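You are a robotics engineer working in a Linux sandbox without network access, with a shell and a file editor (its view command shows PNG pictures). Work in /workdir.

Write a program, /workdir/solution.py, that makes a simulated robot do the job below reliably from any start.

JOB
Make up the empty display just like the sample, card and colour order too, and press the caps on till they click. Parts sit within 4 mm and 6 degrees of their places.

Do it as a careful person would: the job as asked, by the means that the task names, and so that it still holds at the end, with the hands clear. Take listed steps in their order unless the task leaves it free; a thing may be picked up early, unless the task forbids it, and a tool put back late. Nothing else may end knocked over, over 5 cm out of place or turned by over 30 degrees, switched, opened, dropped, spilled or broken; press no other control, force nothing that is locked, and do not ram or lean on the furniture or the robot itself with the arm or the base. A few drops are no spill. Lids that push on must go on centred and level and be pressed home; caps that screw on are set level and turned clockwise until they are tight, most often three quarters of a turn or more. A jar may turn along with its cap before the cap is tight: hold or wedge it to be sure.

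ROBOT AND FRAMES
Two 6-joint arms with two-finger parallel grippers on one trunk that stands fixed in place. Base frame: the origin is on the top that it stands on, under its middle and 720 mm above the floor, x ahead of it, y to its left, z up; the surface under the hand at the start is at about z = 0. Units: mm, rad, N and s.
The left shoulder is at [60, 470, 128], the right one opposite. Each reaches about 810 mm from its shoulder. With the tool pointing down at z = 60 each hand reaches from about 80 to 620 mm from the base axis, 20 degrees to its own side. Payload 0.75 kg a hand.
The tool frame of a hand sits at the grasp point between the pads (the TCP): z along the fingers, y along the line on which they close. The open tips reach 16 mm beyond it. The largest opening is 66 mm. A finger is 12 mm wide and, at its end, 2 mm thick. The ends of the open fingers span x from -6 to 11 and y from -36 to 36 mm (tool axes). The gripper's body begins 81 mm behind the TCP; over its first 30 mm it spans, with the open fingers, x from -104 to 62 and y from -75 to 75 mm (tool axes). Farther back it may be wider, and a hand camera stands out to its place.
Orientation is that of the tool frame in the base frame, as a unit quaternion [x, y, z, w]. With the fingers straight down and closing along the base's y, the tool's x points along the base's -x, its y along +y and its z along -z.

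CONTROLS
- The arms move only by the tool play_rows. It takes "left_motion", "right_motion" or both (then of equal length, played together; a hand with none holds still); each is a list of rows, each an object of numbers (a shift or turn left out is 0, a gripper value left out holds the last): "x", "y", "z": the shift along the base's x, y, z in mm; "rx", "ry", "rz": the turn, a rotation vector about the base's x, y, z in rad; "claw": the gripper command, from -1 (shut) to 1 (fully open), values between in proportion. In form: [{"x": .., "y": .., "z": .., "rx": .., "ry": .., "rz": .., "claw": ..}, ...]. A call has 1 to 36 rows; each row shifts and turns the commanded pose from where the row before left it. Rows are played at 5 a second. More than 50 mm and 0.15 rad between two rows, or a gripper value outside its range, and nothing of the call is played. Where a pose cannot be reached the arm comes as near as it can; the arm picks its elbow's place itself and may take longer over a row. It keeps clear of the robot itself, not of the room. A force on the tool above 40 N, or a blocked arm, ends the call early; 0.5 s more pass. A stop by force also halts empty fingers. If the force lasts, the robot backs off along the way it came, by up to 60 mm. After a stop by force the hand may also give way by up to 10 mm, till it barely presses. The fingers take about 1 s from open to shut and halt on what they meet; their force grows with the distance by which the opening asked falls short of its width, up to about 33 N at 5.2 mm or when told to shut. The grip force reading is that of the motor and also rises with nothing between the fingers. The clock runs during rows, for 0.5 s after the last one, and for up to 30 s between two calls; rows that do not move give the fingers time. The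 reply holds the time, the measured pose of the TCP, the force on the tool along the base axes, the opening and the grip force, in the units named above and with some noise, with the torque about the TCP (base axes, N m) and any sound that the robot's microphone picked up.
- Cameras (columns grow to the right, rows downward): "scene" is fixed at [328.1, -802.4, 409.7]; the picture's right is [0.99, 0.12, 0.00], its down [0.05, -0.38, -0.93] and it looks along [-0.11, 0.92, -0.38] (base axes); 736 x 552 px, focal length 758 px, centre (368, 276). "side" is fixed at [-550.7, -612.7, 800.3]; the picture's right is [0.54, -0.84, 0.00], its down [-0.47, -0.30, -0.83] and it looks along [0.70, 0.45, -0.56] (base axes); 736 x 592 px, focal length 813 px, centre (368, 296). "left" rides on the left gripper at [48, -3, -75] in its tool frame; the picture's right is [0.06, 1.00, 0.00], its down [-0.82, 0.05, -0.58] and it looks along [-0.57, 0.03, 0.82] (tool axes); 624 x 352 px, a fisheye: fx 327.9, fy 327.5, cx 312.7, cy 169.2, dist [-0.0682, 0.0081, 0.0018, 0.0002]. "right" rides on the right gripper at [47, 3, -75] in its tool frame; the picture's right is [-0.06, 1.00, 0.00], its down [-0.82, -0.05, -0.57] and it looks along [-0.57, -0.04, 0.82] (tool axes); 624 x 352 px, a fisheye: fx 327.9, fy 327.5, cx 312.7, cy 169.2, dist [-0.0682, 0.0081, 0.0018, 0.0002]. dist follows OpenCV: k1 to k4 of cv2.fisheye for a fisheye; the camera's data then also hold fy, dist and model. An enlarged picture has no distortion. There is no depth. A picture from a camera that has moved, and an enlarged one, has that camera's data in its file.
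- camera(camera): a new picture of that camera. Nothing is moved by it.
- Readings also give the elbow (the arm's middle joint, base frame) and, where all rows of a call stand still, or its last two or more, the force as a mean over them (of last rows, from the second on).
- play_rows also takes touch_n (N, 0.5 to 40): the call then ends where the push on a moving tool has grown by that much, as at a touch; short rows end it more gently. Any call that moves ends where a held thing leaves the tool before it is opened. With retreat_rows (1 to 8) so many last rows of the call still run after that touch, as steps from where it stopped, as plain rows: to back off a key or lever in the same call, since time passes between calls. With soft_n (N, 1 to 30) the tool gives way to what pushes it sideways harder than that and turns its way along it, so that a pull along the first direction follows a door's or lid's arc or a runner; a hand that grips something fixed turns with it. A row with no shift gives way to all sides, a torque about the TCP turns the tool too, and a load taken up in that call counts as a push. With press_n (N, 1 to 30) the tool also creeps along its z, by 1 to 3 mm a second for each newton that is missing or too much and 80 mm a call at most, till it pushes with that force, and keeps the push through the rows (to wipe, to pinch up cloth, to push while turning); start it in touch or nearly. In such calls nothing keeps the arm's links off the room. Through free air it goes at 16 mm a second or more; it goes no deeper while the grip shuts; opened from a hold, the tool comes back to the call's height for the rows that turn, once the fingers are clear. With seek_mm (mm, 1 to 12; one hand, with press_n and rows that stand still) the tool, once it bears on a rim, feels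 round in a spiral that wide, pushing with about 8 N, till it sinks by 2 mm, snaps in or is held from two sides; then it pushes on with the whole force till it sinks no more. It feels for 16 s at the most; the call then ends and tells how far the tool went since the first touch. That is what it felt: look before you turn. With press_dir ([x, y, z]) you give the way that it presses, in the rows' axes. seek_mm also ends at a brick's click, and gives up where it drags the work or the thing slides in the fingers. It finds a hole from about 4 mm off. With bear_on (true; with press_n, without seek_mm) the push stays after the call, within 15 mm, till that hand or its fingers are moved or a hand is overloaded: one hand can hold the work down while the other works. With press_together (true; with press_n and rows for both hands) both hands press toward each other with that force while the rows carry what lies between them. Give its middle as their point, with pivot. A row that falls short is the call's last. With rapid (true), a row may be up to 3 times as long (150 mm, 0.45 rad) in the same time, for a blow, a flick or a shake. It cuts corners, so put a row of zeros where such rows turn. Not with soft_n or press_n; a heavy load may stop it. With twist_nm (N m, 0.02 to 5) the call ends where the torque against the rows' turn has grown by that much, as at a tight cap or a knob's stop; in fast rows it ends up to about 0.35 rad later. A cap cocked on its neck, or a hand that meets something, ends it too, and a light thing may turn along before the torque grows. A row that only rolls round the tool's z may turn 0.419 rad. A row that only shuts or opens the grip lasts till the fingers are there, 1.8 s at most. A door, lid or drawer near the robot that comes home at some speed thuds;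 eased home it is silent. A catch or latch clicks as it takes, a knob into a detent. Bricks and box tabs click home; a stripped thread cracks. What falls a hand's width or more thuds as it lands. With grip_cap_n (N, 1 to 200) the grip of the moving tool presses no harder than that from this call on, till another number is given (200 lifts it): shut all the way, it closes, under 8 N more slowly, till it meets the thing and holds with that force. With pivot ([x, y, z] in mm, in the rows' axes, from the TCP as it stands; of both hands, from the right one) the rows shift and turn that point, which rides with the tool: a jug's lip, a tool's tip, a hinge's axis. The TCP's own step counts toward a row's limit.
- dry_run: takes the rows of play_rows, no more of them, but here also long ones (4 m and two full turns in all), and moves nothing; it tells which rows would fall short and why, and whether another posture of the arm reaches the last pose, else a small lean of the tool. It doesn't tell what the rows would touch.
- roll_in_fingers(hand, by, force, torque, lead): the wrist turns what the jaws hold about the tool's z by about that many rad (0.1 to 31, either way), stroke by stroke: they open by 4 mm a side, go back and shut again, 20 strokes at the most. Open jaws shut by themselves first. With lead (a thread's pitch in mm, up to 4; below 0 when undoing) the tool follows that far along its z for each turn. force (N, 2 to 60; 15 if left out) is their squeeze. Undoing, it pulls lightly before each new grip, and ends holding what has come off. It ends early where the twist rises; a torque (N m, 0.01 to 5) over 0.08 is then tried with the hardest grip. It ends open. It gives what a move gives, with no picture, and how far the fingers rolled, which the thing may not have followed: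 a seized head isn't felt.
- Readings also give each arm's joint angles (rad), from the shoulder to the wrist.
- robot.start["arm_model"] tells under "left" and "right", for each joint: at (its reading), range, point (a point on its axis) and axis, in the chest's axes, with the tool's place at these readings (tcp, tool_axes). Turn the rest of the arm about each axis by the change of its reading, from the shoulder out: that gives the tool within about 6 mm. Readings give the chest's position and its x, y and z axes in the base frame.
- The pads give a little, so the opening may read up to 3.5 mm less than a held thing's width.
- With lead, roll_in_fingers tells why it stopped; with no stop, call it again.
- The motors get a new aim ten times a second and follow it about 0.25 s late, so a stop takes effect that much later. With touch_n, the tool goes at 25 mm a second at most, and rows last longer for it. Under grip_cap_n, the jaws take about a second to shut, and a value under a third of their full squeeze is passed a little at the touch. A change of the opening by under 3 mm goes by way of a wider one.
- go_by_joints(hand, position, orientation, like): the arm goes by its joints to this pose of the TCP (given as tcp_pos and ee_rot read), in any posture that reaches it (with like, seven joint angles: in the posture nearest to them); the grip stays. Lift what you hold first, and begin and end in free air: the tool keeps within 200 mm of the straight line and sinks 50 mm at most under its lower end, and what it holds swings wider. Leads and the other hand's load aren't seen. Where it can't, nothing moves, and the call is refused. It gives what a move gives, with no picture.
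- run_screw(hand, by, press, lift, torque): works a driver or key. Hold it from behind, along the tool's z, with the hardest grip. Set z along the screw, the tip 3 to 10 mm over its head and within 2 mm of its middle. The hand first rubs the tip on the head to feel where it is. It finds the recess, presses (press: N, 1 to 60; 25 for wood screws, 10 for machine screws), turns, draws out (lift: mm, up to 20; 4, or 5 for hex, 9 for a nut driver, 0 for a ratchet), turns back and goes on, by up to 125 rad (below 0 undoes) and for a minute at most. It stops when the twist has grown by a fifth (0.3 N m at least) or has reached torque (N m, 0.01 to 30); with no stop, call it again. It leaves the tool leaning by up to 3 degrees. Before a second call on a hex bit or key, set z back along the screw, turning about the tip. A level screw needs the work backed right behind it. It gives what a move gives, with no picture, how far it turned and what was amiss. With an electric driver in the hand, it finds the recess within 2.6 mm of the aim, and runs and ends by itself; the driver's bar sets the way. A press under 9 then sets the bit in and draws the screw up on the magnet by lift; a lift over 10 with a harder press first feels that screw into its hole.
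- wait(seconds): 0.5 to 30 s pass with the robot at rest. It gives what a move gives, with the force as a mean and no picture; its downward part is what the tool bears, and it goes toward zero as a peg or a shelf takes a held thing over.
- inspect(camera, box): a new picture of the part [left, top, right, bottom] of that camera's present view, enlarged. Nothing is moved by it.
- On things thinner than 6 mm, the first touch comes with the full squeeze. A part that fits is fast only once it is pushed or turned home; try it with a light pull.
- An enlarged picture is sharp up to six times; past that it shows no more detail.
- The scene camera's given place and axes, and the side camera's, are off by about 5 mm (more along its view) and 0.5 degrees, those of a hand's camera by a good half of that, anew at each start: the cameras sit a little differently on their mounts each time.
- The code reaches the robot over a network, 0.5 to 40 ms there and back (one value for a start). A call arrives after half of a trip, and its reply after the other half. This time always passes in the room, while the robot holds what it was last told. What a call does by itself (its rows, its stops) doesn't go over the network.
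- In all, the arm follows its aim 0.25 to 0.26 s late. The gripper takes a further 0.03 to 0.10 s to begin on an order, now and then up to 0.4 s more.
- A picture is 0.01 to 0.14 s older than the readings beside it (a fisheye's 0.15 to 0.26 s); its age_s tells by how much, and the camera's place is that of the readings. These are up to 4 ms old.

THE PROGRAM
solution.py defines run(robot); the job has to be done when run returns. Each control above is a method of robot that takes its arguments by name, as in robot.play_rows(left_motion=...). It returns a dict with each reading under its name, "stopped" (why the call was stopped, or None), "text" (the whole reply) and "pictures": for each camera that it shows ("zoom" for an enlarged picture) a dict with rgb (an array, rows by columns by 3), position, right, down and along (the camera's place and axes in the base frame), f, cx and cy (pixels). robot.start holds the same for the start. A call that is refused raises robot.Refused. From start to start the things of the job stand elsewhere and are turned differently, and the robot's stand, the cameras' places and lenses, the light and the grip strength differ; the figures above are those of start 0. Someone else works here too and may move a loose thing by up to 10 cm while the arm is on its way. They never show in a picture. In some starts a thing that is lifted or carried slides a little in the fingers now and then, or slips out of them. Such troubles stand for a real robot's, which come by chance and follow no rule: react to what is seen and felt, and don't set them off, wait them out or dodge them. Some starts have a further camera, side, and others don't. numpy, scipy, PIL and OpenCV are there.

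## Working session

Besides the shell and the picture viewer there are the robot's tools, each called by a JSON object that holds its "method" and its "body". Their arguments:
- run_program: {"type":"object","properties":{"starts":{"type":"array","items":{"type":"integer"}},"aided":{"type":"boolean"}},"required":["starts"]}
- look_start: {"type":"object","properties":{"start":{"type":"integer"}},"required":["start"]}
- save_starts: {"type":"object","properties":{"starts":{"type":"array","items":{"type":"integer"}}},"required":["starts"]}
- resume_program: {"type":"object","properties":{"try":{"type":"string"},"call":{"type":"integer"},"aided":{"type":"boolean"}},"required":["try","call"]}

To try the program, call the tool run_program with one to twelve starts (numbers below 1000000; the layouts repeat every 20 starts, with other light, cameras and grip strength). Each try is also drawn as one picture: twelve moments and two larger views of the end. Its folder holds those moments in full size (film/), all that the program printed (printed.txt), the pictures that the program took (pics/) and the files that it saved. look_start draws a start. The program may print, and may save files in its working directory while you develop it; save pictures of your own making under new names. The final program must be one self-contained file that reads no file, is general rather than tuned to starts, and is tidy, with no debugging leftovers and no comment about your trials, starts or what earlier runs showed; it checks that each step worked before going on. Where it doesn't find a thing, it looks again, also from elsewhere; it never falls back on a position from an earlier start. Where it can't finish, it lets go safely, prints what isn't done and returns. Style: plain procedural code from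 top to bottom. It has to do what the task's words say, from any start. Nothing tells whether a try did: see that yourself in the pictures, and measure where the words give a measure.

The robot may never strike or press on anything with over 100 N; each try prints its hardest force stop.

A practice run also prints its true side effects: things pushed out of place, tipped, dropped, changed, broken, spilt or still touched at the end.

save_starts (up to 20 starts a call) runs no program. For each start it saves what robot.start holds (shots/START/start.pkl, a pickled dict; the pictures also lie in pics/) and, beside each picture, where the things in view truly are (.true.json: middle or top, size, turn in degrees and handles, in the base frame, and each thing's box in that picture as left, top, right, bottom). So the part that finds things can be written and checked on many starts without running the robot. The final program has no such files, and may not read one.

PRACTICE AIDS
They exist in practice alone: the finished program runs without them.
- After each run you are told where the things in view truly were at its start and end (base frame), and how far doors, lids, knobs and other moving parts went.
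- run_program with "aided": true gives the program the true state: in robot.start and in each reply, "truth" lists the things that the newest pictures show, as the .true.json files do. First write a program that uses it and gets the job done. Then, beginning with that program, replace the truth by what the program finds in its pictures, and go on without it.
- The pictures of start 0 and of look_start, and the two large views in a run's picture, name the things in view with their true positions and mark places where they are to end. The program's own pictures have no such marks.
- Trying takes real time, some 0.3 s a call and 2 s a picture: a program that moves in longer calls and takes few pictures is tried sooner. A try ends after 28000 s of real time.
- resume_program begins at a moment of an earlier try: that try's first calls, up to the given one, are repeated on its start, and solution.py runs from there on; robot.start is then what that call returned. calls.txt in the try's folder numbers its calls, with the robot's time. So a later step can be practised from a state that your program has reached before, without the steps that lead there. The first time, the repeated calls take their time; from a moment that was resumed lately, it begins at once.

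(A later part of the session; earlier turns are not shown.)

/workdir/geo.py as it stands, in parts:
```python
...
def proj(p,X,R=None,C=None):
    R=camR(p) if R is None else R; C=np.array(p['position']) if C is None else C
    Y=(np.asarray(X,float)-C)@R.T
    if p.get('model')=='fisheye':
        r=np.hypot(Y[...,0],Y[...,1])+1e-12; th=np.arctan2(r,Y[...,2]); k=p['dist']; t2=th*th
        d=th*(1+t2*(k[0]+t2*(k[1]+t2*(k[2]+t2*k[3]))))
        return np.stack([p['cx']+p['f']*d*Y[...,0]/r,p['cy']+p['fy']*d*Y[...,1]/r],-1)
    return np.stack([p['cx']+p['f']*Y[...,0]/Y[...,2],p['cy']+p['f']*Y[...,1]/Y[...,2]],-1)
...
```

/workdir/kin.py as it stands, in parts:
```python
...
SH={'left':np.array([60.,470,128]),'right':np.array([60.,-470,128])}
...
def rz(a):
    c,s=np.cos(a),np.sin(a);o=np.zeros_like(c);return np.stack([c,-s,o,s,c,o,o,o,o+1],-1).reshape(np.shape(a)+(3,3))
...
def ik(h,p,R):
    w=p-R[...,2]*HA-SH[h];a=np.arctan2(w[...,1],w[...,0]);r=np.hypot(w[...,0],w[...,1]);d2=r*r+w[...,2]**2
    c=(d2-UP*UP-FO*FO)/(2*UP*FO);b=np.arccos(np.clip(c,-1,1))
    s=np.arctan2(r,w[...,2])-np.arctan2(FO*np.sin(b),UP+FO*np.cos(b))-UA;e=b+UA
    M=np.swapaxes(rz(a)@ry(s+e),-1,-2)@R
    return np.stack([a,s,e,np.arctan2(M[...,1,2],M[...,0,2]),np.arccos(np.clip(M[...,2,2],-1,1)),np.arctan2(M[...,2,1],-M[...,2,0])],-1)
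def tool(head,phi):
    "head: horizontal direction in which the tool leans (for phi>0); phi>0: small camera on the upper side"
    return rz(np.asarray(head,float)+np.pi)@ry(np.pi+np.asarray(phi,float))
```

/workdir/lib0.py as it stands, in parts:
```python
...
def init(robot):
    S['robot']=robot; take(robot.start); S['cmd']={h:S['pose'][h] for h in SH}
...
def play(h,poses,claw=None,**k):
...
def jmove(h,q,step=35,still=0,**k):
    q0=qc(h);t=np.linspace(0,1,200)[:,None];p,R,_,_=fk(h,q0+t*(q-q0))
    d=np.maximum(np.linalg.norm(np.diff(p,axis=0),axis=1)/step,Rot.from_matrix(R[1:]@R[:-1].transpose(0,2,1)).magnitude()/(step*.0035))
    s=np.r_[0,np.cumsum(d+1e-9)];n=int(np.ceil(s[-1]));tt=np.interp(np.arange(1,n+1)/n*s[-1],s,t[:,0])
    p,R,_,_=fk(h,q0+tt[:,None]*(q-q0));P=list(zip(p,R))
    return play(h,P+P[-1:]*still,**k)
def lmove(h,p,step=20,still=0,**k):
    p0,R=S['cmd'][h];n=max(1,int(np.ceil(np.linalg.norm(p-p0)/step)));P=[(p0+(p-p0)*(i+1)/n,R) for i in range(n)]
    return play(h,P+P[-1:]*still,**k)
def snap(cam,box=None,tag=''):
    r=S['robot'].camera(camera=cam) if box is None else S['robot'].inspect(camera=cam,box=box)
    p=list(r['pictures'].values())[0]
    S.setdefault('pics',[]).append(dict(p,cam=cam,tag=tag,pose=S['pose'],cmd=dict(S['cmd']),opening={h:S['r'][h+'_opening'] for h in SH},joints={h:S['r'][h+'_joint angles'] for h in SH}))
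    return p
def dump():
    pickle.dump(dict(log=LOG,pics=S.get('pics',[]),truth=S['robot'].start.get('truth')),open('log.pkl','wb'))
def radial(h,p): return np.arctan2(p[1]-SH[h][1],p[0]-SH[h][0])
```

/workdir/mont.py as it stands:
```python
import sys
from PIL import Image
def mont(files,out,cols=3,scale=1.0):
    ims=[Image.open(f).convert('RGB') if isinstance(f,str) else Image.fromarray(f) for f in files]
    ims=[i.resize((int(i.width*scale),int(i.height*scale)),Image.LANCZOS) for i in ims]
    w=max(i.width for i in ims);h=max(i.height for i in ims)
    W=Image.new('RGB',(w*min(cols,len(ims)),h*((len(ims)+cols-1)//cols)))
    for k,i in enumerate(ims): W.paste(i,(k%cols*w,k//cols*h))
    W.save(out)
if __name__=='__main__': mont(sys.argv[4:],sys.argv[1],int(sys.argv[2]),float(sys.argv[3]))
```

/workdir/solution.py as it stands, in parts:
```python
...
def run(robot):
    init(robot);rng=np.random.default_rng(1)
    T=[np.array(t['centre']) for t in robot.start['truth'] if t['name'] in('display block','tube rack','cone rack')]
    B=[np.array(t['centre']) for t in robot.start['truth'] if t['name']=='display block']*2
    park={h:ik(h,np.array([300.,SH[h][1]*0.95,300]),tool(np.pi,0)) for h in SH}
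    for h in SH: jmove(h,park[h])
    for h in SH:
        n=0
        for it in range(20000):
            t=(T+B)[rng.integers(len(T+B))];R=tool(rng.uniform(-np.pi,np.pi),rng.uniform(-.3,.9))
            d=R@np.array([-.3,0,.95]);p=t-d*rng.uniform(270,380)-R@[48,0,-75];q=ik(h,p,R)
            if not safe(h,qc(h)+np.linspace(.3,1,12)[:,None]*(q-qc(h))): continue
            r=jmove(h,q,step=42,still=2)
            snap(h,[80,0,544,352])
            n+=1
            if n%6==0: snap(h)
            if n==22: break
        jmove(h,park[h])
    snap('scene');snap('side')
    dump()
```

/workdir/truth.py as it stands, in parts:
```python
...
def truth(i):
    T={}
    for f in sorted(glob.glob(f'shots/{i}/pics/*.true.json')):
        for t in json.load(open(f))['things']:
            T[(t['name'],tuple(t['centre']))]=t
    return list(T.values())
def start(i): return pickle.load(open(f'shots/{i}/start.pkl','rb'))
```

View /workdir/v/a.png

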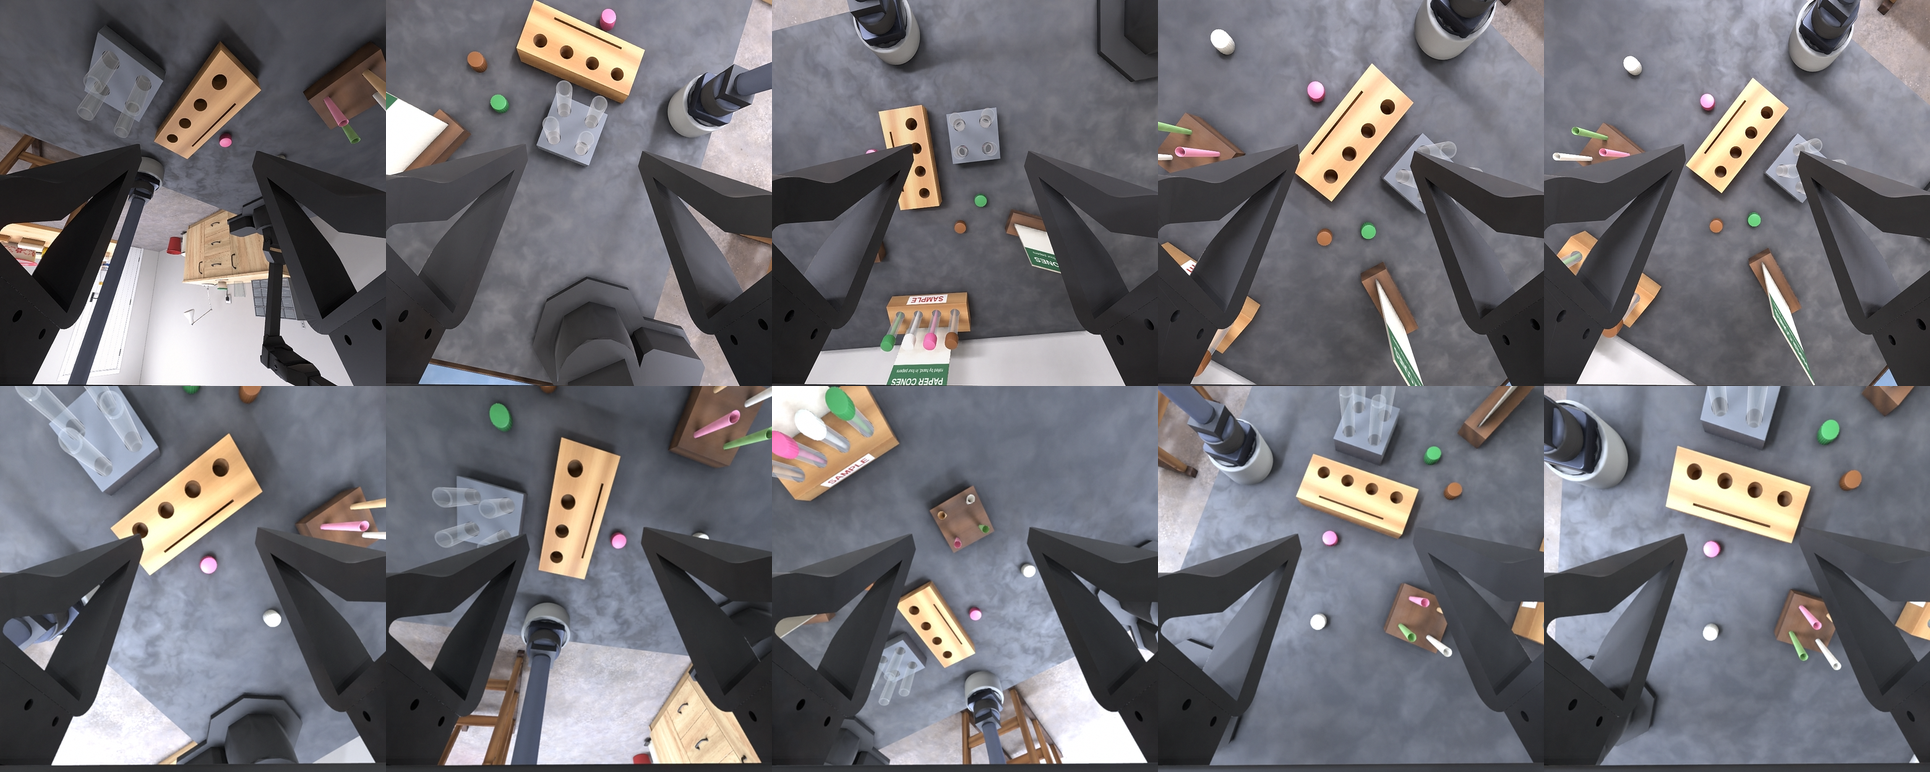

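```bash
cd /workdir
cat > vis.py <<'E'
import numpy as np, cv2
from scipy.spatial.transform import Rotation
from kin import *

def pose(R=np.eye(3), p=(0, 0, 0)):
    T = np.eye(4); T[:3, :3] = R; T[:3, 3] = p
    return T
def flat(x, y, yaw, z=0.0): return pose(rz(yaw), (x, y, z))
def inv(T): return pose(T[:3, :3].T, -T[:3, :3].T @ T[:3, 3])
def apply(T, X): return np.asarray(X, float) @ T[:3, :3].T + T[:3, 3]
def twist(v): return pose(Rotation.from_rotvec(v[3:]).as_matrix(), v[:3])
def untwist(T): return np.r_[T[:3, 3], Rotation.from_matrix(T[:3, :3]).as_rotvec()]
def unit(v): return v / (np.linalg.norm(v, axis=-1, keepdims=True) + 1e-12)

WARM, DARK, LIGHT, ANY = (.7, 0, -.7), (-.6, -.6, -.5), (.6, .6, .5), (0, 0, 0)
TINT = {'brown': (.7, 0, -.7), 'pink': (.8, -.55, .2), 'white': LIGHT, 'green': (-.6, .75, -.25)}
def box(size, tint, z0=0., x=0., y=0.): return dict(form='box', mid=np.array([x, y, z0 + size[2] / 2]), half=np.array(size) / 2, tint=tint)
def rod(x, y, z0, z1, r0, r1, tint, clear=False): return dict(form='rod', x=x, y=y, z0=z0, z1=z1, r0=r0, r1=r1, tint=tint, clear=clear)
def hole(x, y, z, r): return dict(form='hole', x=x, y=y, z=z, r=r, tint=DARK)
def slot(y, z, length, width): return dict(form='slot', y=y, z=z, half=np.array([length, width]) / 2, tint=DARK)
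HX = (-69., -23., 23., 69.); HY = -17.5; SY = 26.5
GRID = [(-25., 25.), (-25., -25.), (25., 25.), (25., -25.)]
SHAPES = {
    'block': [box((200, 85, 34), WARM)] + [hole(x, HY, 34, 11.5) for x in HX] + [slot(SY, 34, 122, 4)],
    'sample': [box((200, 85, 34), WARM)] + [rod(x, HY, 34, 103, 13, 13, None) for x in HX] + [box((120, 2, 119), None, 34, y=SY)],
    'tube rack': [box((95, 95, 30), ANY)] + [hole(x, y, 30, 11.7) for x, y in GRID],
    'cone rack': [box((90, 90, 28), WARM)],
    'holder': [box((140, 50, 24), WARM)],
    'card': [box((120, 2, 145), ANY)],
    'tube': [rod(0, 0, 0, 94, 11, 11, LIGHT, True)],
}
for c in TINT:
    SHAPES[c + ' cap'] = [rod(0, 0, 0, 16, 13, 13, TINT[c])]
    SHAPES[c + ' cone'] = [rod(0, 0, 0, 84, 3, 6, ANY)]

def line(a, b, inward, gap, tint):
    n = max(2, int(np.linalg.norm(b - a) / gap))
    X = a + (b - a) * ((np.arange(n) + .5) / n)[:, None]
    return np.hstack([X, np.tile(np.r_[unit(b - a), inward, tint], (n, 1))])
def ring(x, y, z, r, gap, tint, keep=None):
    n = int(np.clip(2 * np.pi * r / gap * 1.5, 12, 60)); a = np.arange(n) * 2 * np.pi / n
    out = np.stack([np.cos(a), np.sin(a), 0 * a], -1)
    E = np.hstack([out * r + [x, y, z], np.cross([0, 0, 1], out), -out, np.tile(tint, (n, 1))])
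    return E, out
def outline(s, eye, gap):
    """Edge samples of a shape seen from eye: rows of point, tangent, inward direction, tint."""
    E = []
    if s['tint'] is None: return np.zeros((0, 12))
    if s['form'] == 'box':
        e = eye - s['mid']; h = s['half']; I = np.eye(3)
        for k in range(3):
            i, j = (k + 1) % 3, (k + 2) % 3
            if h[k] < 3: continue
            for a in (-1, 1):
                for b in (-1, 1):
                    fi, fj = a * e[i] > h[i], b * e[j] > h[j]
                    if fi or fj:
                        c = s['mid'] + a * h[i] * I[i] + b * h[j] * I[j]
                        E.append(line(c - h[k] * I[k], c + h[k] * I[k], -a * I[i] - b * I[j], gap, ANY if fi and fj else s['tint']))
    elif s['form'] == 'hole' and eye[2] > s['z']:
        E.append(ring(s['x'], s['y'], s['z'], s['r'], gap, s['tint'])[0])
    elif s['form'] == 'slot' and eye[2] > s['z']:
        c = np.array([0, s['y'], s['z']]); u, v = np.array([s['half'][0], 0, 0]), np.array([0, s['half'][1], 0])
        for a in (-1, 1):
            E += [line(c + a * v - u, c + a * v + u, -a * unit(v), gap, s['tint']), line(c + a * u - v * .6, c + a * u + v * .6, -a * unit(u), gap, s['tint'])]
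    elif s['form'] == 'rod':
        e = eye[:2] - [s['x'], s['y']]; slope = (s['r1'] - s['r0']) / (s['z1'] - s['z0'])
        cos = (s['r0'] + slope * (eye[2] - s['z0'])) / (np.linalg.norm(e) + 1e-9)
        if abs(cos) < 1:
            for a in np.arctan2(e[1], e[0]) + np.arccos(cos) * np.array([-1, 1]):
                o = np.array([np.cos(a), np.sin(a), 0])
                E.append(line(o * s['r0'] + [s['x'], s['y'], s['z0']], o * s['r1'] + [s['x'], s['y'], s['z1']], -o, gap, s['tint']))
        for z, r, open_ in ((s['z0'], s['r0'], eye[2] < s['z0']), (s['z1'], s['r1'], eye[2] > s['z1'])):
            R, out = ring(s['x'], s['y'], z, r, gap, s['tint'])
            front = out[:, :2] @ unit(e) > cos
            R[front == open_, 9:] = 0
            E.append(R[front | open_ | s['clear']])
    return np.vstack(E) if E else np.zeros((0, 12))

def planes(s, margin):
    """A shape as half-spaces n.x <= d."""
    if s['form'] == 'box':
        N = np.vstack([np.eye(3), -np.eye(3)]); return N, N @ s['mid'] + np.tile(s['half'], 2) + margin
    a = np.arange(10) * np.pi / 5; N = np.vstack([np.stack([np.cos(a), np.sin(a), 0 * a], -1), [0, 0, 1], [0, 0, -1]])
    return N, np.r_[N[:10, :2] @ [s['x'], s['y']] + max(s['r0'], s['r1']), s['z1'], -s['z0']] + margin
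def finger_planes(side, opening, margin):
    N = np.array([[0, -side, 0], [0, side, .38], [0, side, 0], [1, 0, .47], [-1, 0, .47], [1, 0, 0], [-1, 0, 0], [0, 0, 1], [0, 0, -1]], float)
    w = opening / 2
    return N, np.array([-w, w + 9, w + 22, 15, 12, 30, 30, 16, 65]) + margin
def blocked(eye, X, N, d):
    a = d - N @ eye; b = (X - eye) @ N.T
    with np.errstate(divide='ignore', invalid='ignore'): t = a / b
    return np.where(b < 0, t, 0).max(1) < np.minimum(1, np.where(b > 0, t, 1).min(1))

def project(pic, Y): return Y[..., :2] / np.maximum(Y[..., 2:], 1e-6) * pic['f'] + pic['c']
def edges(pic, C, thing, others, gap_px=5, margin=1.5):
    """Visible edge samples of a thing, in its own frame, for the camera pose C."""
    own = inv(thing['T']) @ C; eye = own[:3, 3]
    gap = max(.8, gap_px * np.linalg.norm(eye - [0, 0, 25]) / pic['f'])
    parts = [outline(s, eye, gap) for s in thing['shapes']]
    E = np.vstack(parts); owner = np.repeat(np.arange(len(parts)), [len(p) for p in parts])
    Y = apply(inv(own), E[:, :3]); uv = project(pic, Y)
    ok = (Y[:, 2] > 10) & np.all((uv > 5) & (uv < np.array(pic['img'].shape[1::-1]) - 5), 1)
    E, owner = E[ok], owner[ok]; ok = np.ones(len(E), bool)
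    for o in others:
        M = inv(o['T']) @ thing['T']; X, e = apply(M, E[:, :3]), apply(M, eye)
        for k, s in enumerate(o['shapes']):
            if s['form'] in ('box', 'rod') and not s.get('clear') and not (o is thing and k == 0):
                ok &= ~blocked(e, X, *planes(s, margin)) | ((owner == k) & (o is thing))
    if pic['mount'] is not None:
        M = pic['mount'] @ inv(own)
        for side in (-1, 1): ok &= ~blocked(pic['mount'][:3, 3], apply(M, E[:, :3]), *finger_planes(side, pic['opening'], pic['margin']))
    return E[ok]
def normals(pic, M, E):
    Y = apply(M, E[:, :3]); uv = project(pic, Y)
    t = unit(project(pic, Y + .05 * E[:, 3:6] @ M[:3, :3].T) - uv); n = t[:, ::-1] * [1, -1]
    n *= np.where(np.sum((project(pic, Y + .05 * E[:, 6:9] @ M[:3, :3].T) - uv) * n, 1) < 0, -1, 1)[:, None]
    return uv, n, t
def sample(img, P):
    P = (P - .5).astype(np.float32)
    return cv2.remap(img, P[..., 0].reshape(len(P), -1), P[..., 1].reshape(len(P), -1), cv2.INTER_LINEAR, borderMode=cv2.BORDER_REPLICATE).reshape(P.shape[:-1] + img.shape[2:])
def measure(pic, M, E, reach):
    """The best edge point along each sample's normal: its place, the normal and a weight."""
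    uv, n, t = normals(pic, M, E)
    s = np.arange(-reach - 1.5, reach + 1.6, .5)
    I = sample(pic['img'], uv[:, None, None] + s[:, None, None] * n[:, None, None] + np.array([-1.5, 0, 1.5])[:, None] * t[:, None, None]).mean(2)
    g = I[:, 4:] - I[:, :-4]; s = s[2:-2]; size = np.linalg.norm(g, axis=2)
    lean = np.einsum('nsc,nc->ns', g, E[:, 9:]) / (size + 1e-6)
    peak = (size[:, 1:-1] >= size[:, :-2]) & (size[:, 1:-1] > size[:, 2:]) & (lean[:, 1:-1] > -.03)
    score = peak * np.sqrt(size[:, 1:-1]) * np.exp(-.5 * (s[1:-1] / reach) ** 2)
    k = score.argmax(1) + 1; i = np.arange(len(E)); a, b, c = size[i, k - 1], size[i, k], size[i, k + 1]
    off = s[k] + .25 * np.clip((a - c) / (a - 2 * b + c - 1e-6), -1, 1)
    return uv + off[:, None] * n, n, np.clip((b - 6) / 30, 0, 1) * (score.max(1) > 0)
def match_map(pic, M, E, reach):
    """How well the samples meet edges of their direction for each shift of the picture."""
    step = max(1., reach / 20); uv, n, t = normals(pic, M, E)
    small = cv2.GaussianBlur(pic['img'], (0, 0), step); g = np.arange(-20, 21) * reach / 20
    P = uv[:, None, None] + np.stack(np.meshgrid(g, g), -1)
    gx, gy = (sample(cv2.Sobel(small, cv2.CV_32F, *d) * step / 4, P) for d in ((1, 0), (0, 1)))
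    gn = gx * n[:, 0, None, None, None] + gy * n[:, 1, None, None, None]
    a = np.sum(gn ** 2, -1); total = np.sum(gx ** 2 + gy ** 2, -1) + 1e-3
    sign = np.einsum('nabc,nc->nab', gn, E[:, 9:]) >= 0
    return (sign * (a / total) ** 4 * a / (a + 60)).mean(0), g
def jacobian(pic, Y, n):
    """Change of the normal residual with the point Y in the camera frame."""
    return pic['f'] / Y[:, 2:] * np.c_[n, -np.sum(n * Y[:, :2], 1) / Y[:, 2]]
def prepare(p, mount=None, opening=0.):
    return dict(img=p['rgb'].astype(np.float32), f=p['f'], c=np.array([p['cx'], p['cy']]), mount=mount, opening=opening, margin=4.,
                C=pose(Rotation.from_matrix(np.array([p['right'], p['down'], p['along']]).T).as_matrix(), p['position']))
def fit_camera(pic, C0, use, others, sd=(10, .05), reaches=(10, 6, 4, 2.5, 2), C=None):
    C = C0 if C is None else C
    P = np.diag(1 / np.repeat(sd, 3) ** 2.)
    for reach in reaches:
        obs = []
        for th in use:
            E = edges(pic, C, th, others)
            if len(E): obs.append((apply(th['T'], E[:, :3]), *measure(pic, inv(C) @ th['T'], E, reach), th, E))
        if not obs: return C, None, []
        X, m, n, w = (np.concatenate([o[k] for o in obs]) for k in range(4))
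        for scale in (reach * .6, reach * .35, reach * .25, reach * .2):
            Y = apply(inv(C), X); r = np.sum((project(pic, Y) - m) * n, 1); g = jacobian(pic, Y, n); J = -np.c_[g, np.cross(Y, g)]
            W = w / (1 + (r / scale) ** 2) ** 2 / (2 * scale) ** 2
            H = J.T @ (J * W[:, None]) + P
            C = C @ twist(-np.linalg.solve(H, J.T @ (W * r) + P @ untwist(inv(C0) @ C)))
    return C, dict(H=H, good=np.mean((abs(r) < .8) & (w > .1)), n=len(r), rms=np.sqrt(np.sum(W * r * r) / W.sum())), obs
def shift_camera(pic, C, use, others, reach):
    best = None
    for roll in (-.06, -.03, 0, .03, .06):
        K = C @ twist([0, 0, 0, 0, 0, roll]); E = []
        for th in use:
            e = edges(pic, K, th, others, 9); R = th['T'][:3, :3]
            E.append(np.c_[apply(th['T'], e[:, :3]), e[:, 3:6] @ R.T, e[:, 6:9] @ R.T, e[:, 9:]])
        E = np.vstack(E)
        if len(E) < 10: return C
        S, g = match_map(pic, inv(K), E, reach); i, j = np.unravel_index(S.argmax(), S.shape)
        if best is None or S[i, j] > best[0]:
            mid = normals(pic, inv(K), E)[0].mean(0); a, b = (unit(np.r_[(u - pic['c']) / pic['f'], 1]) for u in (mid + [g[j], g[i]], mid))
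            best = S[i, j], K @ twist(np.r_[0, 0, 0, np.cross(a, b)])
    return best[1]
def draw(pic, C, things, others=None, k=1):
    im = cv2.resize(np.clip(pic['img'],0,255).astype(np.uint8), None, fx=k, fy=k, interpolation=cv2.INTER_CUBIC)
    for th in things:
        E = edges(pic, C, th, things if others is None else others)
        for u in project(pic, apply(inv(C) @ th['T'], E[:, :3])): cv2.circle(im, tuple(np.round((u * k - .5) * 16).astype(int).tolist()), 14, (0, 255, 255), -1, cv2.LINE_AA, 4)
    return im
def from_truth(T):
    W = {}
    names = {'display block': 'block', 'sample display': 'sample', 'card holder': 'holder', 'header card': 'card', 'clear tube': 'tube'}
    for t in T:
        k = names.get(t['name'], t['name']); key = k if k != 'tube' else 'tube%d' % sum(x[:4] == 'tube' and x != 'tube rack' for x in W)
        W[key] = dict(kind=k, name=key, shapes=SHAPES[k], T=flat(*t['centre'][:2], np.radians(t['yaw']), t['foot_top_z'][0]))
    return W
E
cat > cal1.py <<'E'
import pickle,sys,time
from vis import *; from mont import mont; from truth import truth
np.set_printoptions(precision=2,suppress=True,linewidth=200)
for st in (2,7,13):
    D=pickle.load(open(f'runs/007_start{st}/log.pkl','rb'))
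    T=truth(st);T+= [t for t in D['truth'] if t['name'] not in [x['name'] for x in T]]
    W=from_truth(T);others=list(W.values());use=[W[k] for k in('block','tube rack','cone rack','holder') if k in W]
    ims=[];out=[];t0=time.time()
    for p in D['pics']:
        if 'dist' in p or p['cam'] not in SH: continue
        h=p['cam'];tool_=pose(p['pose'][h][1],p['pose'][h][0]);pic=prepare(p);pic['mount']=inv(tool_)@pic['C'];pic['opening']=p['opening'][h]
        C=shift_camera(pic,pic['C'],use,others,40)
        C,info,obs=fit_camera(pic,pic['C'],use,others,C=C)
        out.append(dict(h=h,C=C,C0=pic['C'],tool=tool_,mount=pic['mount'],info=info,q=ik(h,*p['pose'][h]),qc=ik(h,*p['cmd'][h]),obs=[(o[4]['name'],o[5],o[1],o[2],o[3]) for o in obs],f=pic['f'],c=pic['c']))
        ims.append(draw(pic,C,others))
    print(st,list(W),time.time()-t0,np.array([o['info']['good'] for o in out]))
    pickle.dump((W,out),open(f'v/cal{st}.pkl','wb'))
    if st==7: mont(ims[2:40:7],'v/a.png',3,1)
E
python3 cal1.py
```

```text
2 ['block', 'card', 'tube0', 'brown cone', 'tube1', 'pink cone', 'tube2', 'white cone', 'tube3', 'green cone', 'brown cap', 'pink cap', 'white cap', 'green cap', 'holder', 'tube rack'] 15.841050386428833 [0.8  0.88 0.89 0.83 0.69 0.83 0.71 0.75 0.81 0.87 0.71 0.71 0.76 0.79 0.73 0.75 0.71 0.82 0.79 0.7  0.62 0.73 0.7  0.73 0.75 0.75 0.63 0.77 0.65 0.66 0.65 0.63 0.75 0.83 0.73 0.61 0.74 0.75 0.66
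 0.77 0.66 0.58 0.64 0.69]
7 ['block', 'card', 'tube0', 'brown cone', 'tube1', 'pink cone', 'tube2', 'white cone', 'tube3', 'green cone', 'brown cap', 'pink cap', 'white cap', 'green cap', 'cone rack', 'tube rack'] 17.7392475605011 [0.8  0.87 0.84 0.75 0.81 0.8  0.79 0.79 0.78 0.81 0.88 0.76 0.73 0.76 0.71 0.82 0.74 0.76 0.71 0.71 0.81 0.74 0.7  0.72 0.73 1.   0.73 0.43 0.65 0.81 0.83 0.69 0.76 0.72 0.76 0.7  0.7  0.91 0.65
 0.79 0.86 0.74 0.97 0.74]
13 ['block', 'card', 'tube0', 'brown cone', 'tube1', 'pink cone', 'tube2', 'white cone', 'tube3', 'green cone', 'brown cap', 'pink cap', 'white cap', 'green cap', 'cone rack', 'tube rack'] 15.358042478561401 [0.7  0.69 0.84 0.72 0.91 0.74 0.62 0.69 0.92 0.66 0.69 0.75 0.71 0.92 0.73 0.61 0.68 0.7  0.6  0.68 0.66 0.63 0.62 0.61 0.7  0.58 0.64 0.99 0.6  0.79 0.79 0.77 0.75 0.72 0.75 0.7  0.58 0.63 0.92
 0.67 0.87 0.61 0.82 0.61]
```

View /workdir/v/a.png

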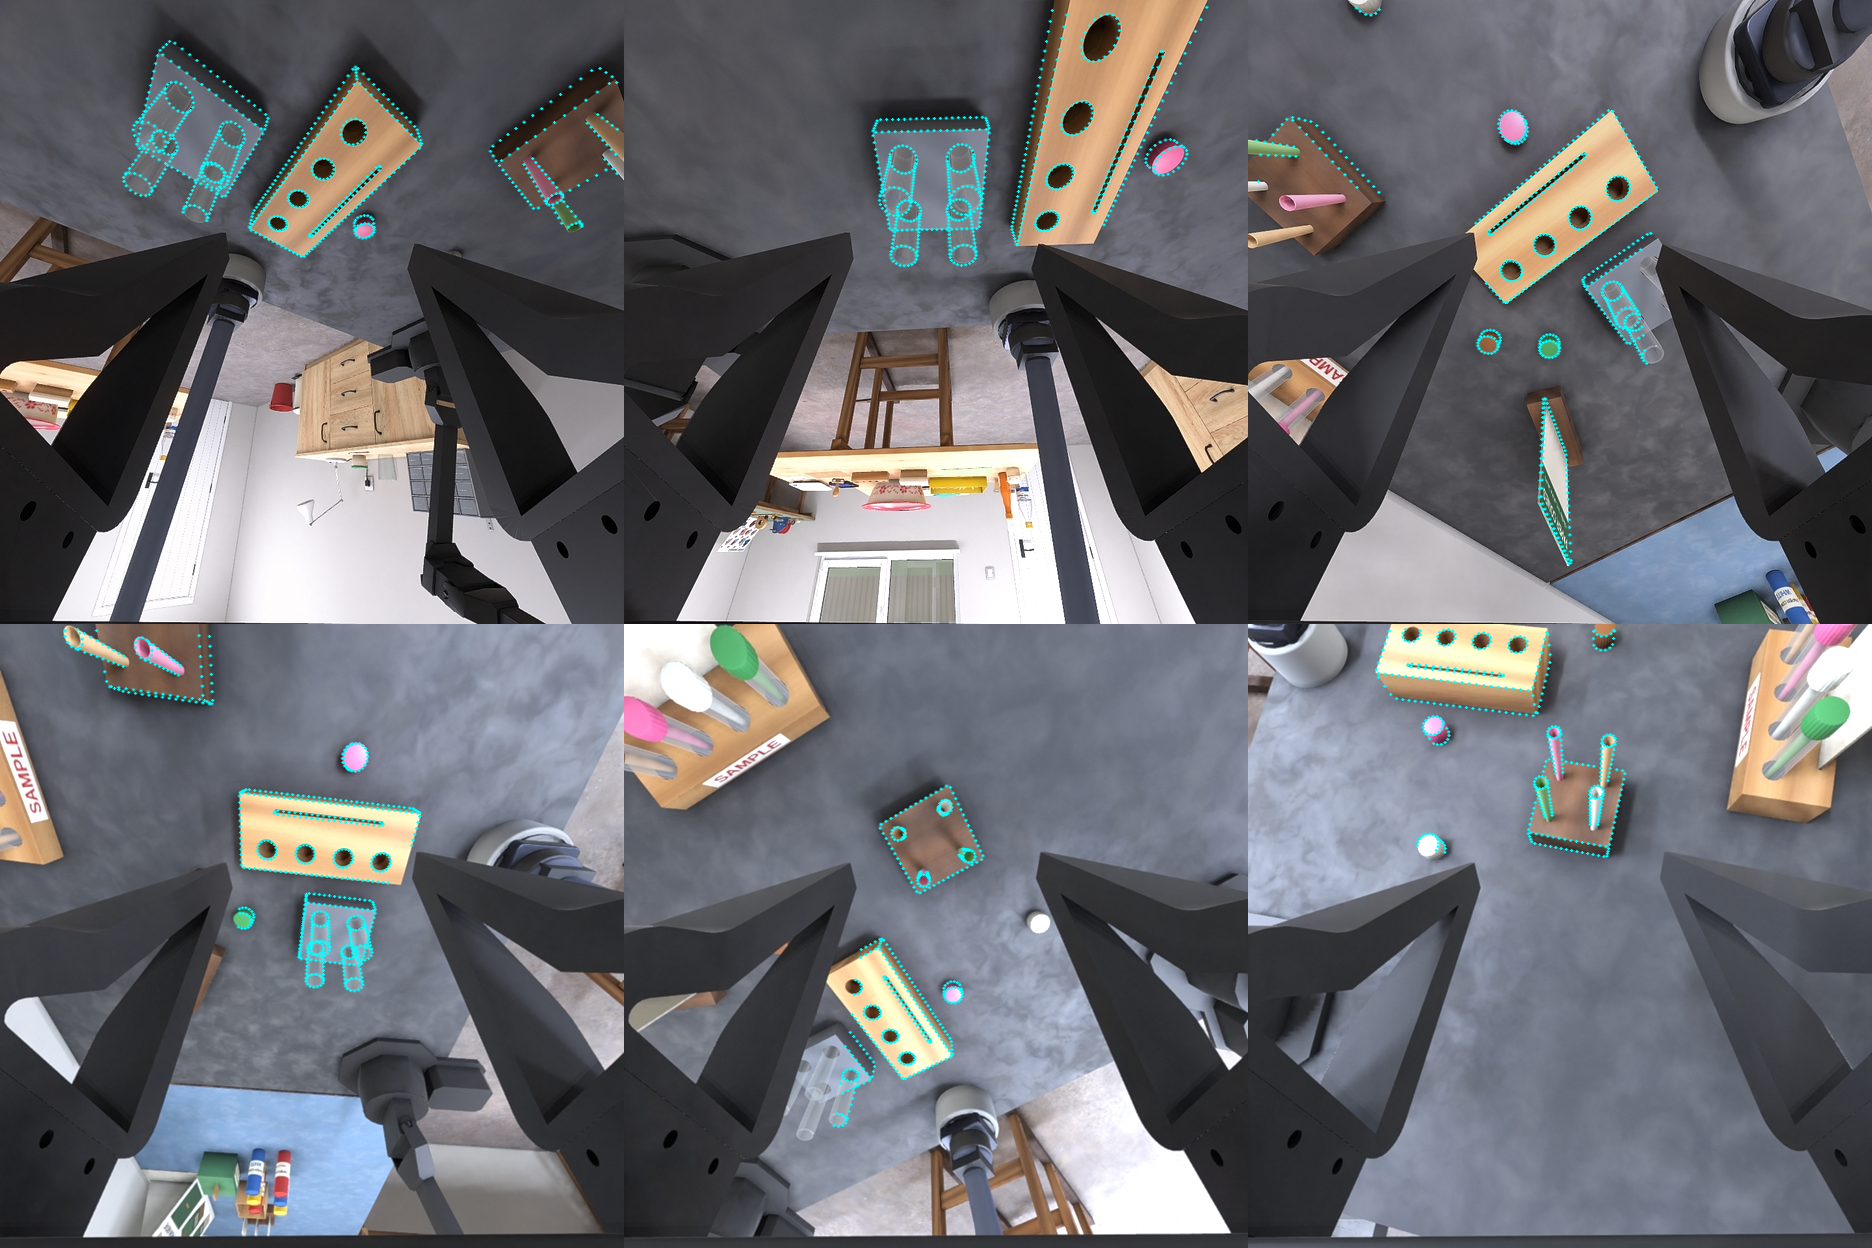

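```bash
cd /workdir; cat > cal2.py <<'E'
import pickle,sys,time
from vis import *
np.set_printoptions(precision=2,suppress=True,linewidth=200)
def basis(name,E):
    X=E[:,:3];B={};half=SHAPES[name][0]['half'];z=X[:,2]
    isbox=(abs(abs(X[:,0])-half[0])<1e-3)|(abs(abs(X[:,1])-half[1])<1e-3)
    ex,ey,ez=np.eye(3)
    if name!='block': B['L']=(isbox*X[:,0]/half[0])[:,None]*ex*.5
    B['W']=(isbox*X[:,1]/half[1])[:,None]*ey*.5
    B['H']=(z/2/half[2])[:,None]*ez
    B['foot']=(1-z/2/half[2])[:,None]*ez
    if name=='block':
        del B['foot']
        ho=~isbox&(X[:,1]<5);sl=~isbox&~ho
        B['hy']=ho[:,None]*ey;B['hr']=-(ho[:,None]*E[:,6:9]);B['pitch']=(ho*np.round(X[:,0]/46-.5)+.5*ho)[:,None]*ex
        B['sy']=sl[:,None]*ey;B['sw']=-(sl*E[:,7])[:,None]*ey*.5;B['sl']=-(sl*E[:,6])[:,None]*ex*.5
    if name=='tube rack':
        B['hr']=-((~isbox)[:,None]*E[:,6:9])
    return B
for st in (2,7,13):
    W,out=pickle.load(open(f'v/cal{st}.pkl','rb'))
    out=[o for o in out if o['info']['n']>120 and o['info']['good']>.5]
    names=sorted({n for o in out for n,*_ in o['obs']});keys=[(n,k) for n in names for k in basis(n,np.zeros((1,12)))]
    nc=len(out)*6;N=nc+3*len(names)+len(keys);sh=np.zeros(len(keys));T0={n:W[n]['T'].copy() for n in names}
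    for it in range(12):
        H=np.zeros((N,N));b=np.zeros(N);rr=[];sc=max(.5,2*.7**it)
        for i,o in enumerate(out):
            Hc=np.zeros((6,6))
            for n,E,m,nn,w in o['obs']:
                B=basis(n,E);ki=[keys.index((n,k)) for k in B];X=E[:,:3]+sum(sh[j]*B[k] for j,k in zip(ki,B))
                M=inv(o['C'])@W[n]['T'];Y=apply(M,X);r=np.sum((project(o,Y)-m)*nn,1);g=jacobian(o,Y,nn);go=g@M[:3,:3]
                J=np.c_[-g,-np.cross(Y,g),go[:,:2],np.cross(X,go)[:,2],np.stack([np.sum(go*B[k],1) for k in B],1)]
                idx=np.r_[6*i:6*i+6,nc+3*names.index(n)+np.arange(3),nc+3*len(names)+np.array(ki)]
                Wt=w/(1+(r/sc)**2)**2;H[np.ix_(idx,idx)]+=J.T@(J*Wt[:,None]);b[idx]+=J.T@(Wt*r);rr.append(r[w>.5]);Hc+=J[:,:6].T@(J[:,:6]*Wt[:,None])
            o['H']=Hc
        for k,n in enumerate(names):
            d=untwist(inv(T0[n])@W[n]['T'])[[0,1,5]];P=np.array([1,1,3000.])*3;j=nc+3*k+np.arange(3);H[j,j]+=P;b[j]+=P*d
        x=-np.linalg.solve(H+1e-4*np.eye(N),b)
        for i,o in enumerate(out): o['C']=o['C']@twist(x[6*i:6*i+6])
        for k,n in enumerate(names): d=x[nc+3*k:nc+3*k+3];W[n]['T']=W[n]['T']@flat(*d)
        sh+=x[nc+3*len(names):]
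    rr=np.concatenate(rr);print(st,'med res',np.median(abs(rr)).round(3),' '.join(f'{n[:5]}.{k}={v:.2f}' for (n,k),v in zip(keys,sh)))
    pickle.dump((W,out),open(f'v/calb{st}.pkl','wb'))
E
python3 cal2.py
cat > cal3.py <<'E'
import pickle
from vis import *
from scipy.optimize import least_squares
np.set_printoptions(precision=2,suppress=True,linewidth=200)
def loads(h,q):
    p,R,e,w=fk(h,q);s=SH[h];A=rz(q[0]);B=A@ry(q[1]+q[2]);ax=[np.array([0,0,1.]),A[:,1],A[:,1],B[:,2],(B@rz(q[3]))[:,1],R[:,2]];at=[s,s,e,w,w,w]
    ms=[((s+e)/2,.8,1),((e+w)/2,.7,2),(w+R@[-12,0,90],.7,5)]
    return np.array([sum(np.cross(c-at[j],[0,0,-m*9.81e-3])@ax[j] for c,m,last in ms if j<=last) for j in range(6)])
def model(o,x,kind):
    q=o['q'];L=o['L'];dq=x[:6].copy()
    if kind>=1: dq[1:]+=x[12:17]*L[1:]/[4,2,.5,.5,.1]
    if kind>=2: dq+=x[17:23]*np.tanh((o['qc']-q)/.002)*[1,0,0,0,0,1]+x[17:23]*np.tanh(L/.03)*[0,0,0,1,1,0]
    if kind>=3: dq+=x[23:29]*np.sin(q)+x[29:35]*np.cos(q)
    p,R,_,_=fk(o['h'],q+dq);return pose(R,p)@o['mount']@twist(x[6:12])
if __name__=='__main__':
  for st in (2,7,13):
    W,out=pickle.load(open(f'v/calb{st}.pkl','rb'))
    for h in SH:
        O=[o for o in out if o['h']==h]
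        for o in O: o['L']=loads(h,o['q']);o['S']=np.linalg.cholesky(np.linalg.inv(np.linalg.inv(o['H']*2+1e-6*np.eye(6))+np.diag([.5]*3+[.002]*3)**2)).T
        e=np.array([untwist(inv(o['C0'])@o['C']) for o in O]);print(st,h,'raw rms',np.sqrt((e**2).mean(0))*[1,1,1,57.3,57.3,57.3])
        for kind in (0,1,2,3):
            sd=np.r_[[.05]*6,[4]*3,[.01]*3,[.03]*5,[.02]*6,[.02]*12]
            f=lambda x:np.array([untwist(inv(model(o,x,kind))@o['C']) for o in O])
            r=least_squares(lambda x:np.r_[np.concatenate([o['S']@v for o,v in zip(O,f(x))]),x/sd],np.zeros(35),x_scale=sd,loss='soft_l1',f_scale=2)
            x=r.x;print('  ',kind,'cost %.0f'%r.cost,'mad',1.5*np.median(abs(f(x)),0)*[1,1,1,57.3,57.3,57.3],*(['off',x[:6]*57.3,'cam',x[6:12]*[1,1,1,57.3,57.3,57.3],'\n        sag',x[12:17]*57.3,'play',x[17:23]*57.3] if kind==2 else []))
E
python3 cal3.py
```

```text
2 med res 0.079 block.W=0.23 block.H=-2.37 block.hy=1.43 block.hr=-0.54 block.pitch=-0.03 block.sy=1.44 block.sw=-0.83 block.sl=-0.75 holde.L=-0.20 holde.W=0.32 holde.H=-2.26 holde.foot=-1.14 tube .L=-0.04 tube .W=-0.15 tube .H=-2.34 tube .foot=-1.47 tube .hr=-0.04
7 med res 0.085 block.W=0.10 block.H=-2.58 block.hy=1.45 block.hr=-0.46 block.pitch=0.00 block.sy=1.46 block.sw=-0.67 block.sl=-0.63 cone .L=0.01 cone .W=0.07 cone .H=-2.57 cone .foot=-2.18 tube .L=-0.16 tube .W=-0.13 tube .H=-3.26 tube .foot=-2.88 tube .hr=0.06
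13 med res 0.112 block.W=0.11 block.H=-2.70 block.hy=1.52 block.hr=-0.49 block.pitch=-0.01 block.sy=1.47 block.sw=-0.55 block.sl=-0.68 cone .L=-0.01 cone .W=0.11 cone .H=-2.60 cone .foot=-2.26 tube .L=-0.27 tube .W=-0.09 tube .H=-3.74 tube .foot=-2.06 tube .hr=0.10
2 left raw rms [5.32 3.42 7.   1.6  2.02 2.27]
   0 cost 60 mad [1.08 0.79 0.61 0.11 0.2  0.1 ]
   1 cost 47 mad [0.84 0.7  0.47 0.14 0.16 0.08]
   2 cost 44 mad [0.75 0.6  0.44 0.15 0.13 0.09] off [ 1.11  0.46  0.29 -1.28  1.72 -1.43] cam [-0.34 -0.37 -6.79  0.07  0.23  0.1 ] 
        sag [-0.21 -0.26  0.36  0.56  1.15] play [ 0.01  0.    0.   -0.15 -0.07  0.01]
   3 cost 39 mad [0.53 0.71 0.49 0.15 0.09 0.07]
2 right raw rms [2.42 2.79 4.34 2.1  2.06 2.04]
   0 cost 36 mad [0.71 0.48 0.4  0.1  0.11 0.1 ]
   1 cost 28 mad [0.8  0.59 0.34 0.11 0.1  0.08]
   2 cost 26 mad [0.58 0.46 0.37 0.09 0.11 0.09] off [ 0.92  0.79 -0.79 -2.75  1.1   2.96] cam [ 0.16 -1.29  4.25 -0.03 -0.01  0.15] 
        sag [-0.18 -0.24  0.36  0.11  0.55] play [-0.04 -0.    0.   -0.05  0.08  0.02]
   3 cost 18 mad [0.41 0.49 0.47 0.06 0.07 0.04]
7 left raw rms [4.76 5.91 3.13 3.7  2.5  1.87]
   0 cost 99 mad [1.28 1.69 1.12 0.08 0.1  0.11]
   1 cost 57 mad [1.42 1.02 0.54 0.16 0.16 0.1 ]
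   2 cost 53 mad [1.22 1.35 0.54 0.1  0.19 0.09] off [ 1.81 -1.4   2.08 -4.99 -0.5   0.51] cam [-2.38 -1.97  1.9  -0.17 -0.04  0.09] 
        sag [ 0.38 -0.59  0.21  0.46  0.99] play [ 0.04  0.   -0.    0.13  0.02  0.08]
   3 cost 39 mad [0.71 0.57 0.31 0.08 0.18 0.13]
7 right raw rms [4.82 4.06 4.98 2.69 1.82 1.84]
   0 cost 57 mad [1.16 1.8  0.79 0.18 0.16 0.1 ]
   1 cost 54 mad [1.08 1.61 0.77 0.14 0.21 0.09]
   2 cost 52 mad [1.12 1.63 0.86 0.2  0.24 0.1 ] off [ 1.22  1.19 -0.76 -3.43  0.63 -0.86] cam [-2.58  1.39  1.09  0.01 -0.07 -0.  ] 
        sag [-0.15 -0.11 -0.35  1.03  0.58] play [ 0.02  0.    0.    0.07 -0.1  -0.01]
   3 cost 38 mad [0.58 1.31 0.75 0.17 0.19 0.1 ]
13 left raw rms [4.36 6.12 5.17 1.06 1.49 2.13]
   0 cost 83 mad [0.64 1.22 1.11 0.1  0.21 0.12]
   1 cost 51 mad [0.79 1.18 0.59 0.17 0.11 0.11]
   2 cost 50 mad [0.91 1.13 0.6  0.16 0.08 0.1 ] off [-0.83 -0.89  1.52  0.67 -2.03 -2.89] cam [-1.52 -4.32  4.17  0.05 -0.   -0.07] 
        sag [ 0.3  -0.48  0.45  0.1   0.  ] play [ 0.01 -0.   -0.    0.04  0.03  0.06]
   3 cost 46 mad [0.88 0.85 0.44 0.13 0.1  0.09]
13 right raw rms [2.61 2.05 1.27 0.58 0.98 0.88]
   0 cost 27 mad [0.64 1.   0.61 0.17 0.09 0.11]
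   1 cost 26 mad [0.59 1.09 0.53 0.19 0.09 0.12]
   2 cost 25 mad [0.57 0.97 0.53 0.2  0.08 0.12] off [ 0.08  0.34 -0.99 -0.55  0.21  1.02] cam [ 0.43 -1.03 -3.1  -0.07 -0.07 -0.02] 
        sag [ 0.04  0.64 -0.04  0.01  0.51] play [ 0.02 -0.   -0.    0.01 -0.01 -0.01]
   3 cost 23 mad [0.57 0.79 0.52 0.15 0.1  0.13]
```

```bash
cd /workdir
sed -i 's/HY = -17.5; SY = 26.5/HY = -16.; SY = 28./; s/hole(x, HY, 34, 11.5)/hole(x, HY, 34, 11.05)/; s/slot(SY, 34, 122, 4)/slot(SY, 34, 121.4, 3.4)/' vis.py
cat > solution.py <<'E'
import sys; sys.path.insert(0,'/workdir')
from lib0 import *
from geo import proj
def zoom(h,X,r,tag):
    p=snap(h);u=proj(p,X);S['pics'].pop()
    snap(h,[float(max(0,u[0]-r)),float(max(0,u[1]-r)),float(min(624,u[0]+r)),float(min(352,u[1]+r))],tag)
def run(robot):
    init(robot)
    T={t['name']:np.array(t['centre']) for t in robot.start['truth']}
    park={h:ik(h,np.array([300.,SH[h][1]*0.95,300]),tool(np.pi,0)) for h in SH}
    for h in SH: jmove(h,park[h])
    for h in SH:
        jmove(h,ik(h,np.array([400.,SH[h][1]*0.7,330]),tool(np.pi,-1.0)),still=2)
        for c in (1,.33,-.33,-1):
            play(h,[S['cmd'][h]]*6,claw=c);snap(h,[130,30,494,300],'finger')
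        play(h,[S['cmd'][h]]*6,claw=1)
        jmove(h,park[h])
    for h,n,d,phi,r in (('left','tube rack',(0,0,150),0,70),('left','display block',(0,0,110),0,90),('right','cone rack',(0,0,150),0,70),('right','pink cap',(0,0,120),0,40)):
        p=T[n]+d;R=tool(radial(h,p)+np.pi,phi);p=p+R[:,0]*20
        jmove(h,ik(h,p+[0,0,60],R));lmove(h,p,still=2)
        zoom(h,T[n]+[0,0,20],r,n)
        lmove(h,p+[0,0,60])
        if n=='display block': jmove(h,park[h])
    dump()
E
```

```text
(no output)
```

{"method": "run_program", "body": {"starts": [2], "aided": true}}

```text
start 2: the program crashed; ended at 52 s after 35 calls; force stops 0; side effects: none; picture: runs/008_start2/film.png
truly, at the start (base frame, mm): display block middle [222.0, -4.0, 17.0], turned -52.0 degrees; header card middle [444.0, 163.0, 79.0], turned -70.0 degrees; clear tube middle [188.0, 260.0, 52.0], turned -123.0 degrees; brown cone middle [294.0, -261.0, 48.0], turned -73.0 degrees; clear tube middle [161.0, 218.0, 52.0], turned -123.0 degrees; pink cone middle [246.0, -276.0, 48.0], turned -73.0 degrees; clear tube middle [230.0, 233.0, 52.0], turned -123.0 degrees; white cone middle [309.0, -309.0, 48.0], turned -73.0 degrees; clear tube middle [203.0, 191.0, 52.0], turned -123.0 degrees; green cone middle [261.0, -323.0, 48.0], turned -73.0 degrees; brown cap middle [373.0, -158.0, 8.0], turned -20.0 degrees; pink cap middle [296.0, -163.0, 8.0], turned -107.0 degrees; white cap middle [421.0, -148.0, 8.0], turned -91.0 degrees; green cap middle [80.0, -84.0, 8.0], turned -90.0 degrees; card holder middle [442.0, 162.0, 12.0], turned -70.0 degrees; tube rack middle [195.0, 225.0, 15.0], turned -123.0 degrees
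truly, at the end (base frame, mm): display block middle [222.0, -4.0, 17.0], turned -52.0 degrees; header card middle [444.0, 163.0, 79.0], turned -70.0 degrees; clear tube middle [188.0, 260.0, 52.0], turned -123.0 degrees; brown cone middle [294.0, -261.0, 48.0], turned -73.0 degrees; clear tube middle [161.0, 218.0, 52.0], turned -123.0 degrees; pink cone middle [246.0, -276.0, 48.0], turned -73.0 degrees; clear tube middle [230.0, 233.0, 52.0], turned -123.0 degrees; white cone middle [309.0, -309.0, 48.0], turned -73.0 degrees; clear tube middle [203.0, 191.0, 52.0], turned -123.0 degrees; green cone middle [261.0, -323.0, 48.0], turned -73.0 degrees; brown cap middle [373.0, -158.0, 8.0], turned -20.0 degrees; pink cap middle [296.0, -163.0, 8.0], turned -107.0 degrees; white cap middle [421.0, -148.0, 8.0], turned -91.0 degrees; green cap middle [80.0, -84.0, 8.0], turned -90.0 degrees; cone rack middle [277.0, -292.0, 14.0], turned -73.0 degrees; tube rack middle [195.0, 225.0, 15.0], turned -123.0 degrees
Traceback (most recent call last):
  File "solution.py", line 19, in run
    p=T[n]+d;R=tool(radial(h,p)+np.pi,phi);p=p+R[:,0]*20
      ~^^^
KeyError: 'cone rack'
```

```bash
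cd /workdir; python3 -c "
import pickle,glob
from mont import mont
D=pickle.load(open(sorted(glob.glob('runs/*start2'))[-1]+'/log.pkl','rb'))
P=D['pics']
print([(p['tag'],p['f'],p['cx'],p['cy'],p['opening'][p['cam']]) for p in P])
mont([P[i]['rgb'] for i in (0,2,3,8,9,10)],'v/a.png',3,1)"
```

```text
Traceback (most recent call last):
  File "<string>", line 4, in <module>
    D=pickle.load(open(sorted(glob.glob('runs/*start2'))[-1]+'/log.pkl','rb'))
                  ~~~~^^^^^^^^^^^^^^^^^^^^^^^^^^^^^^^^^^^^^^^^^^^^^^^^^^^^^^^
FileNotFoundError: [Errno 2] No such file or directory: 'runs/008_start2/log.pkl'
```

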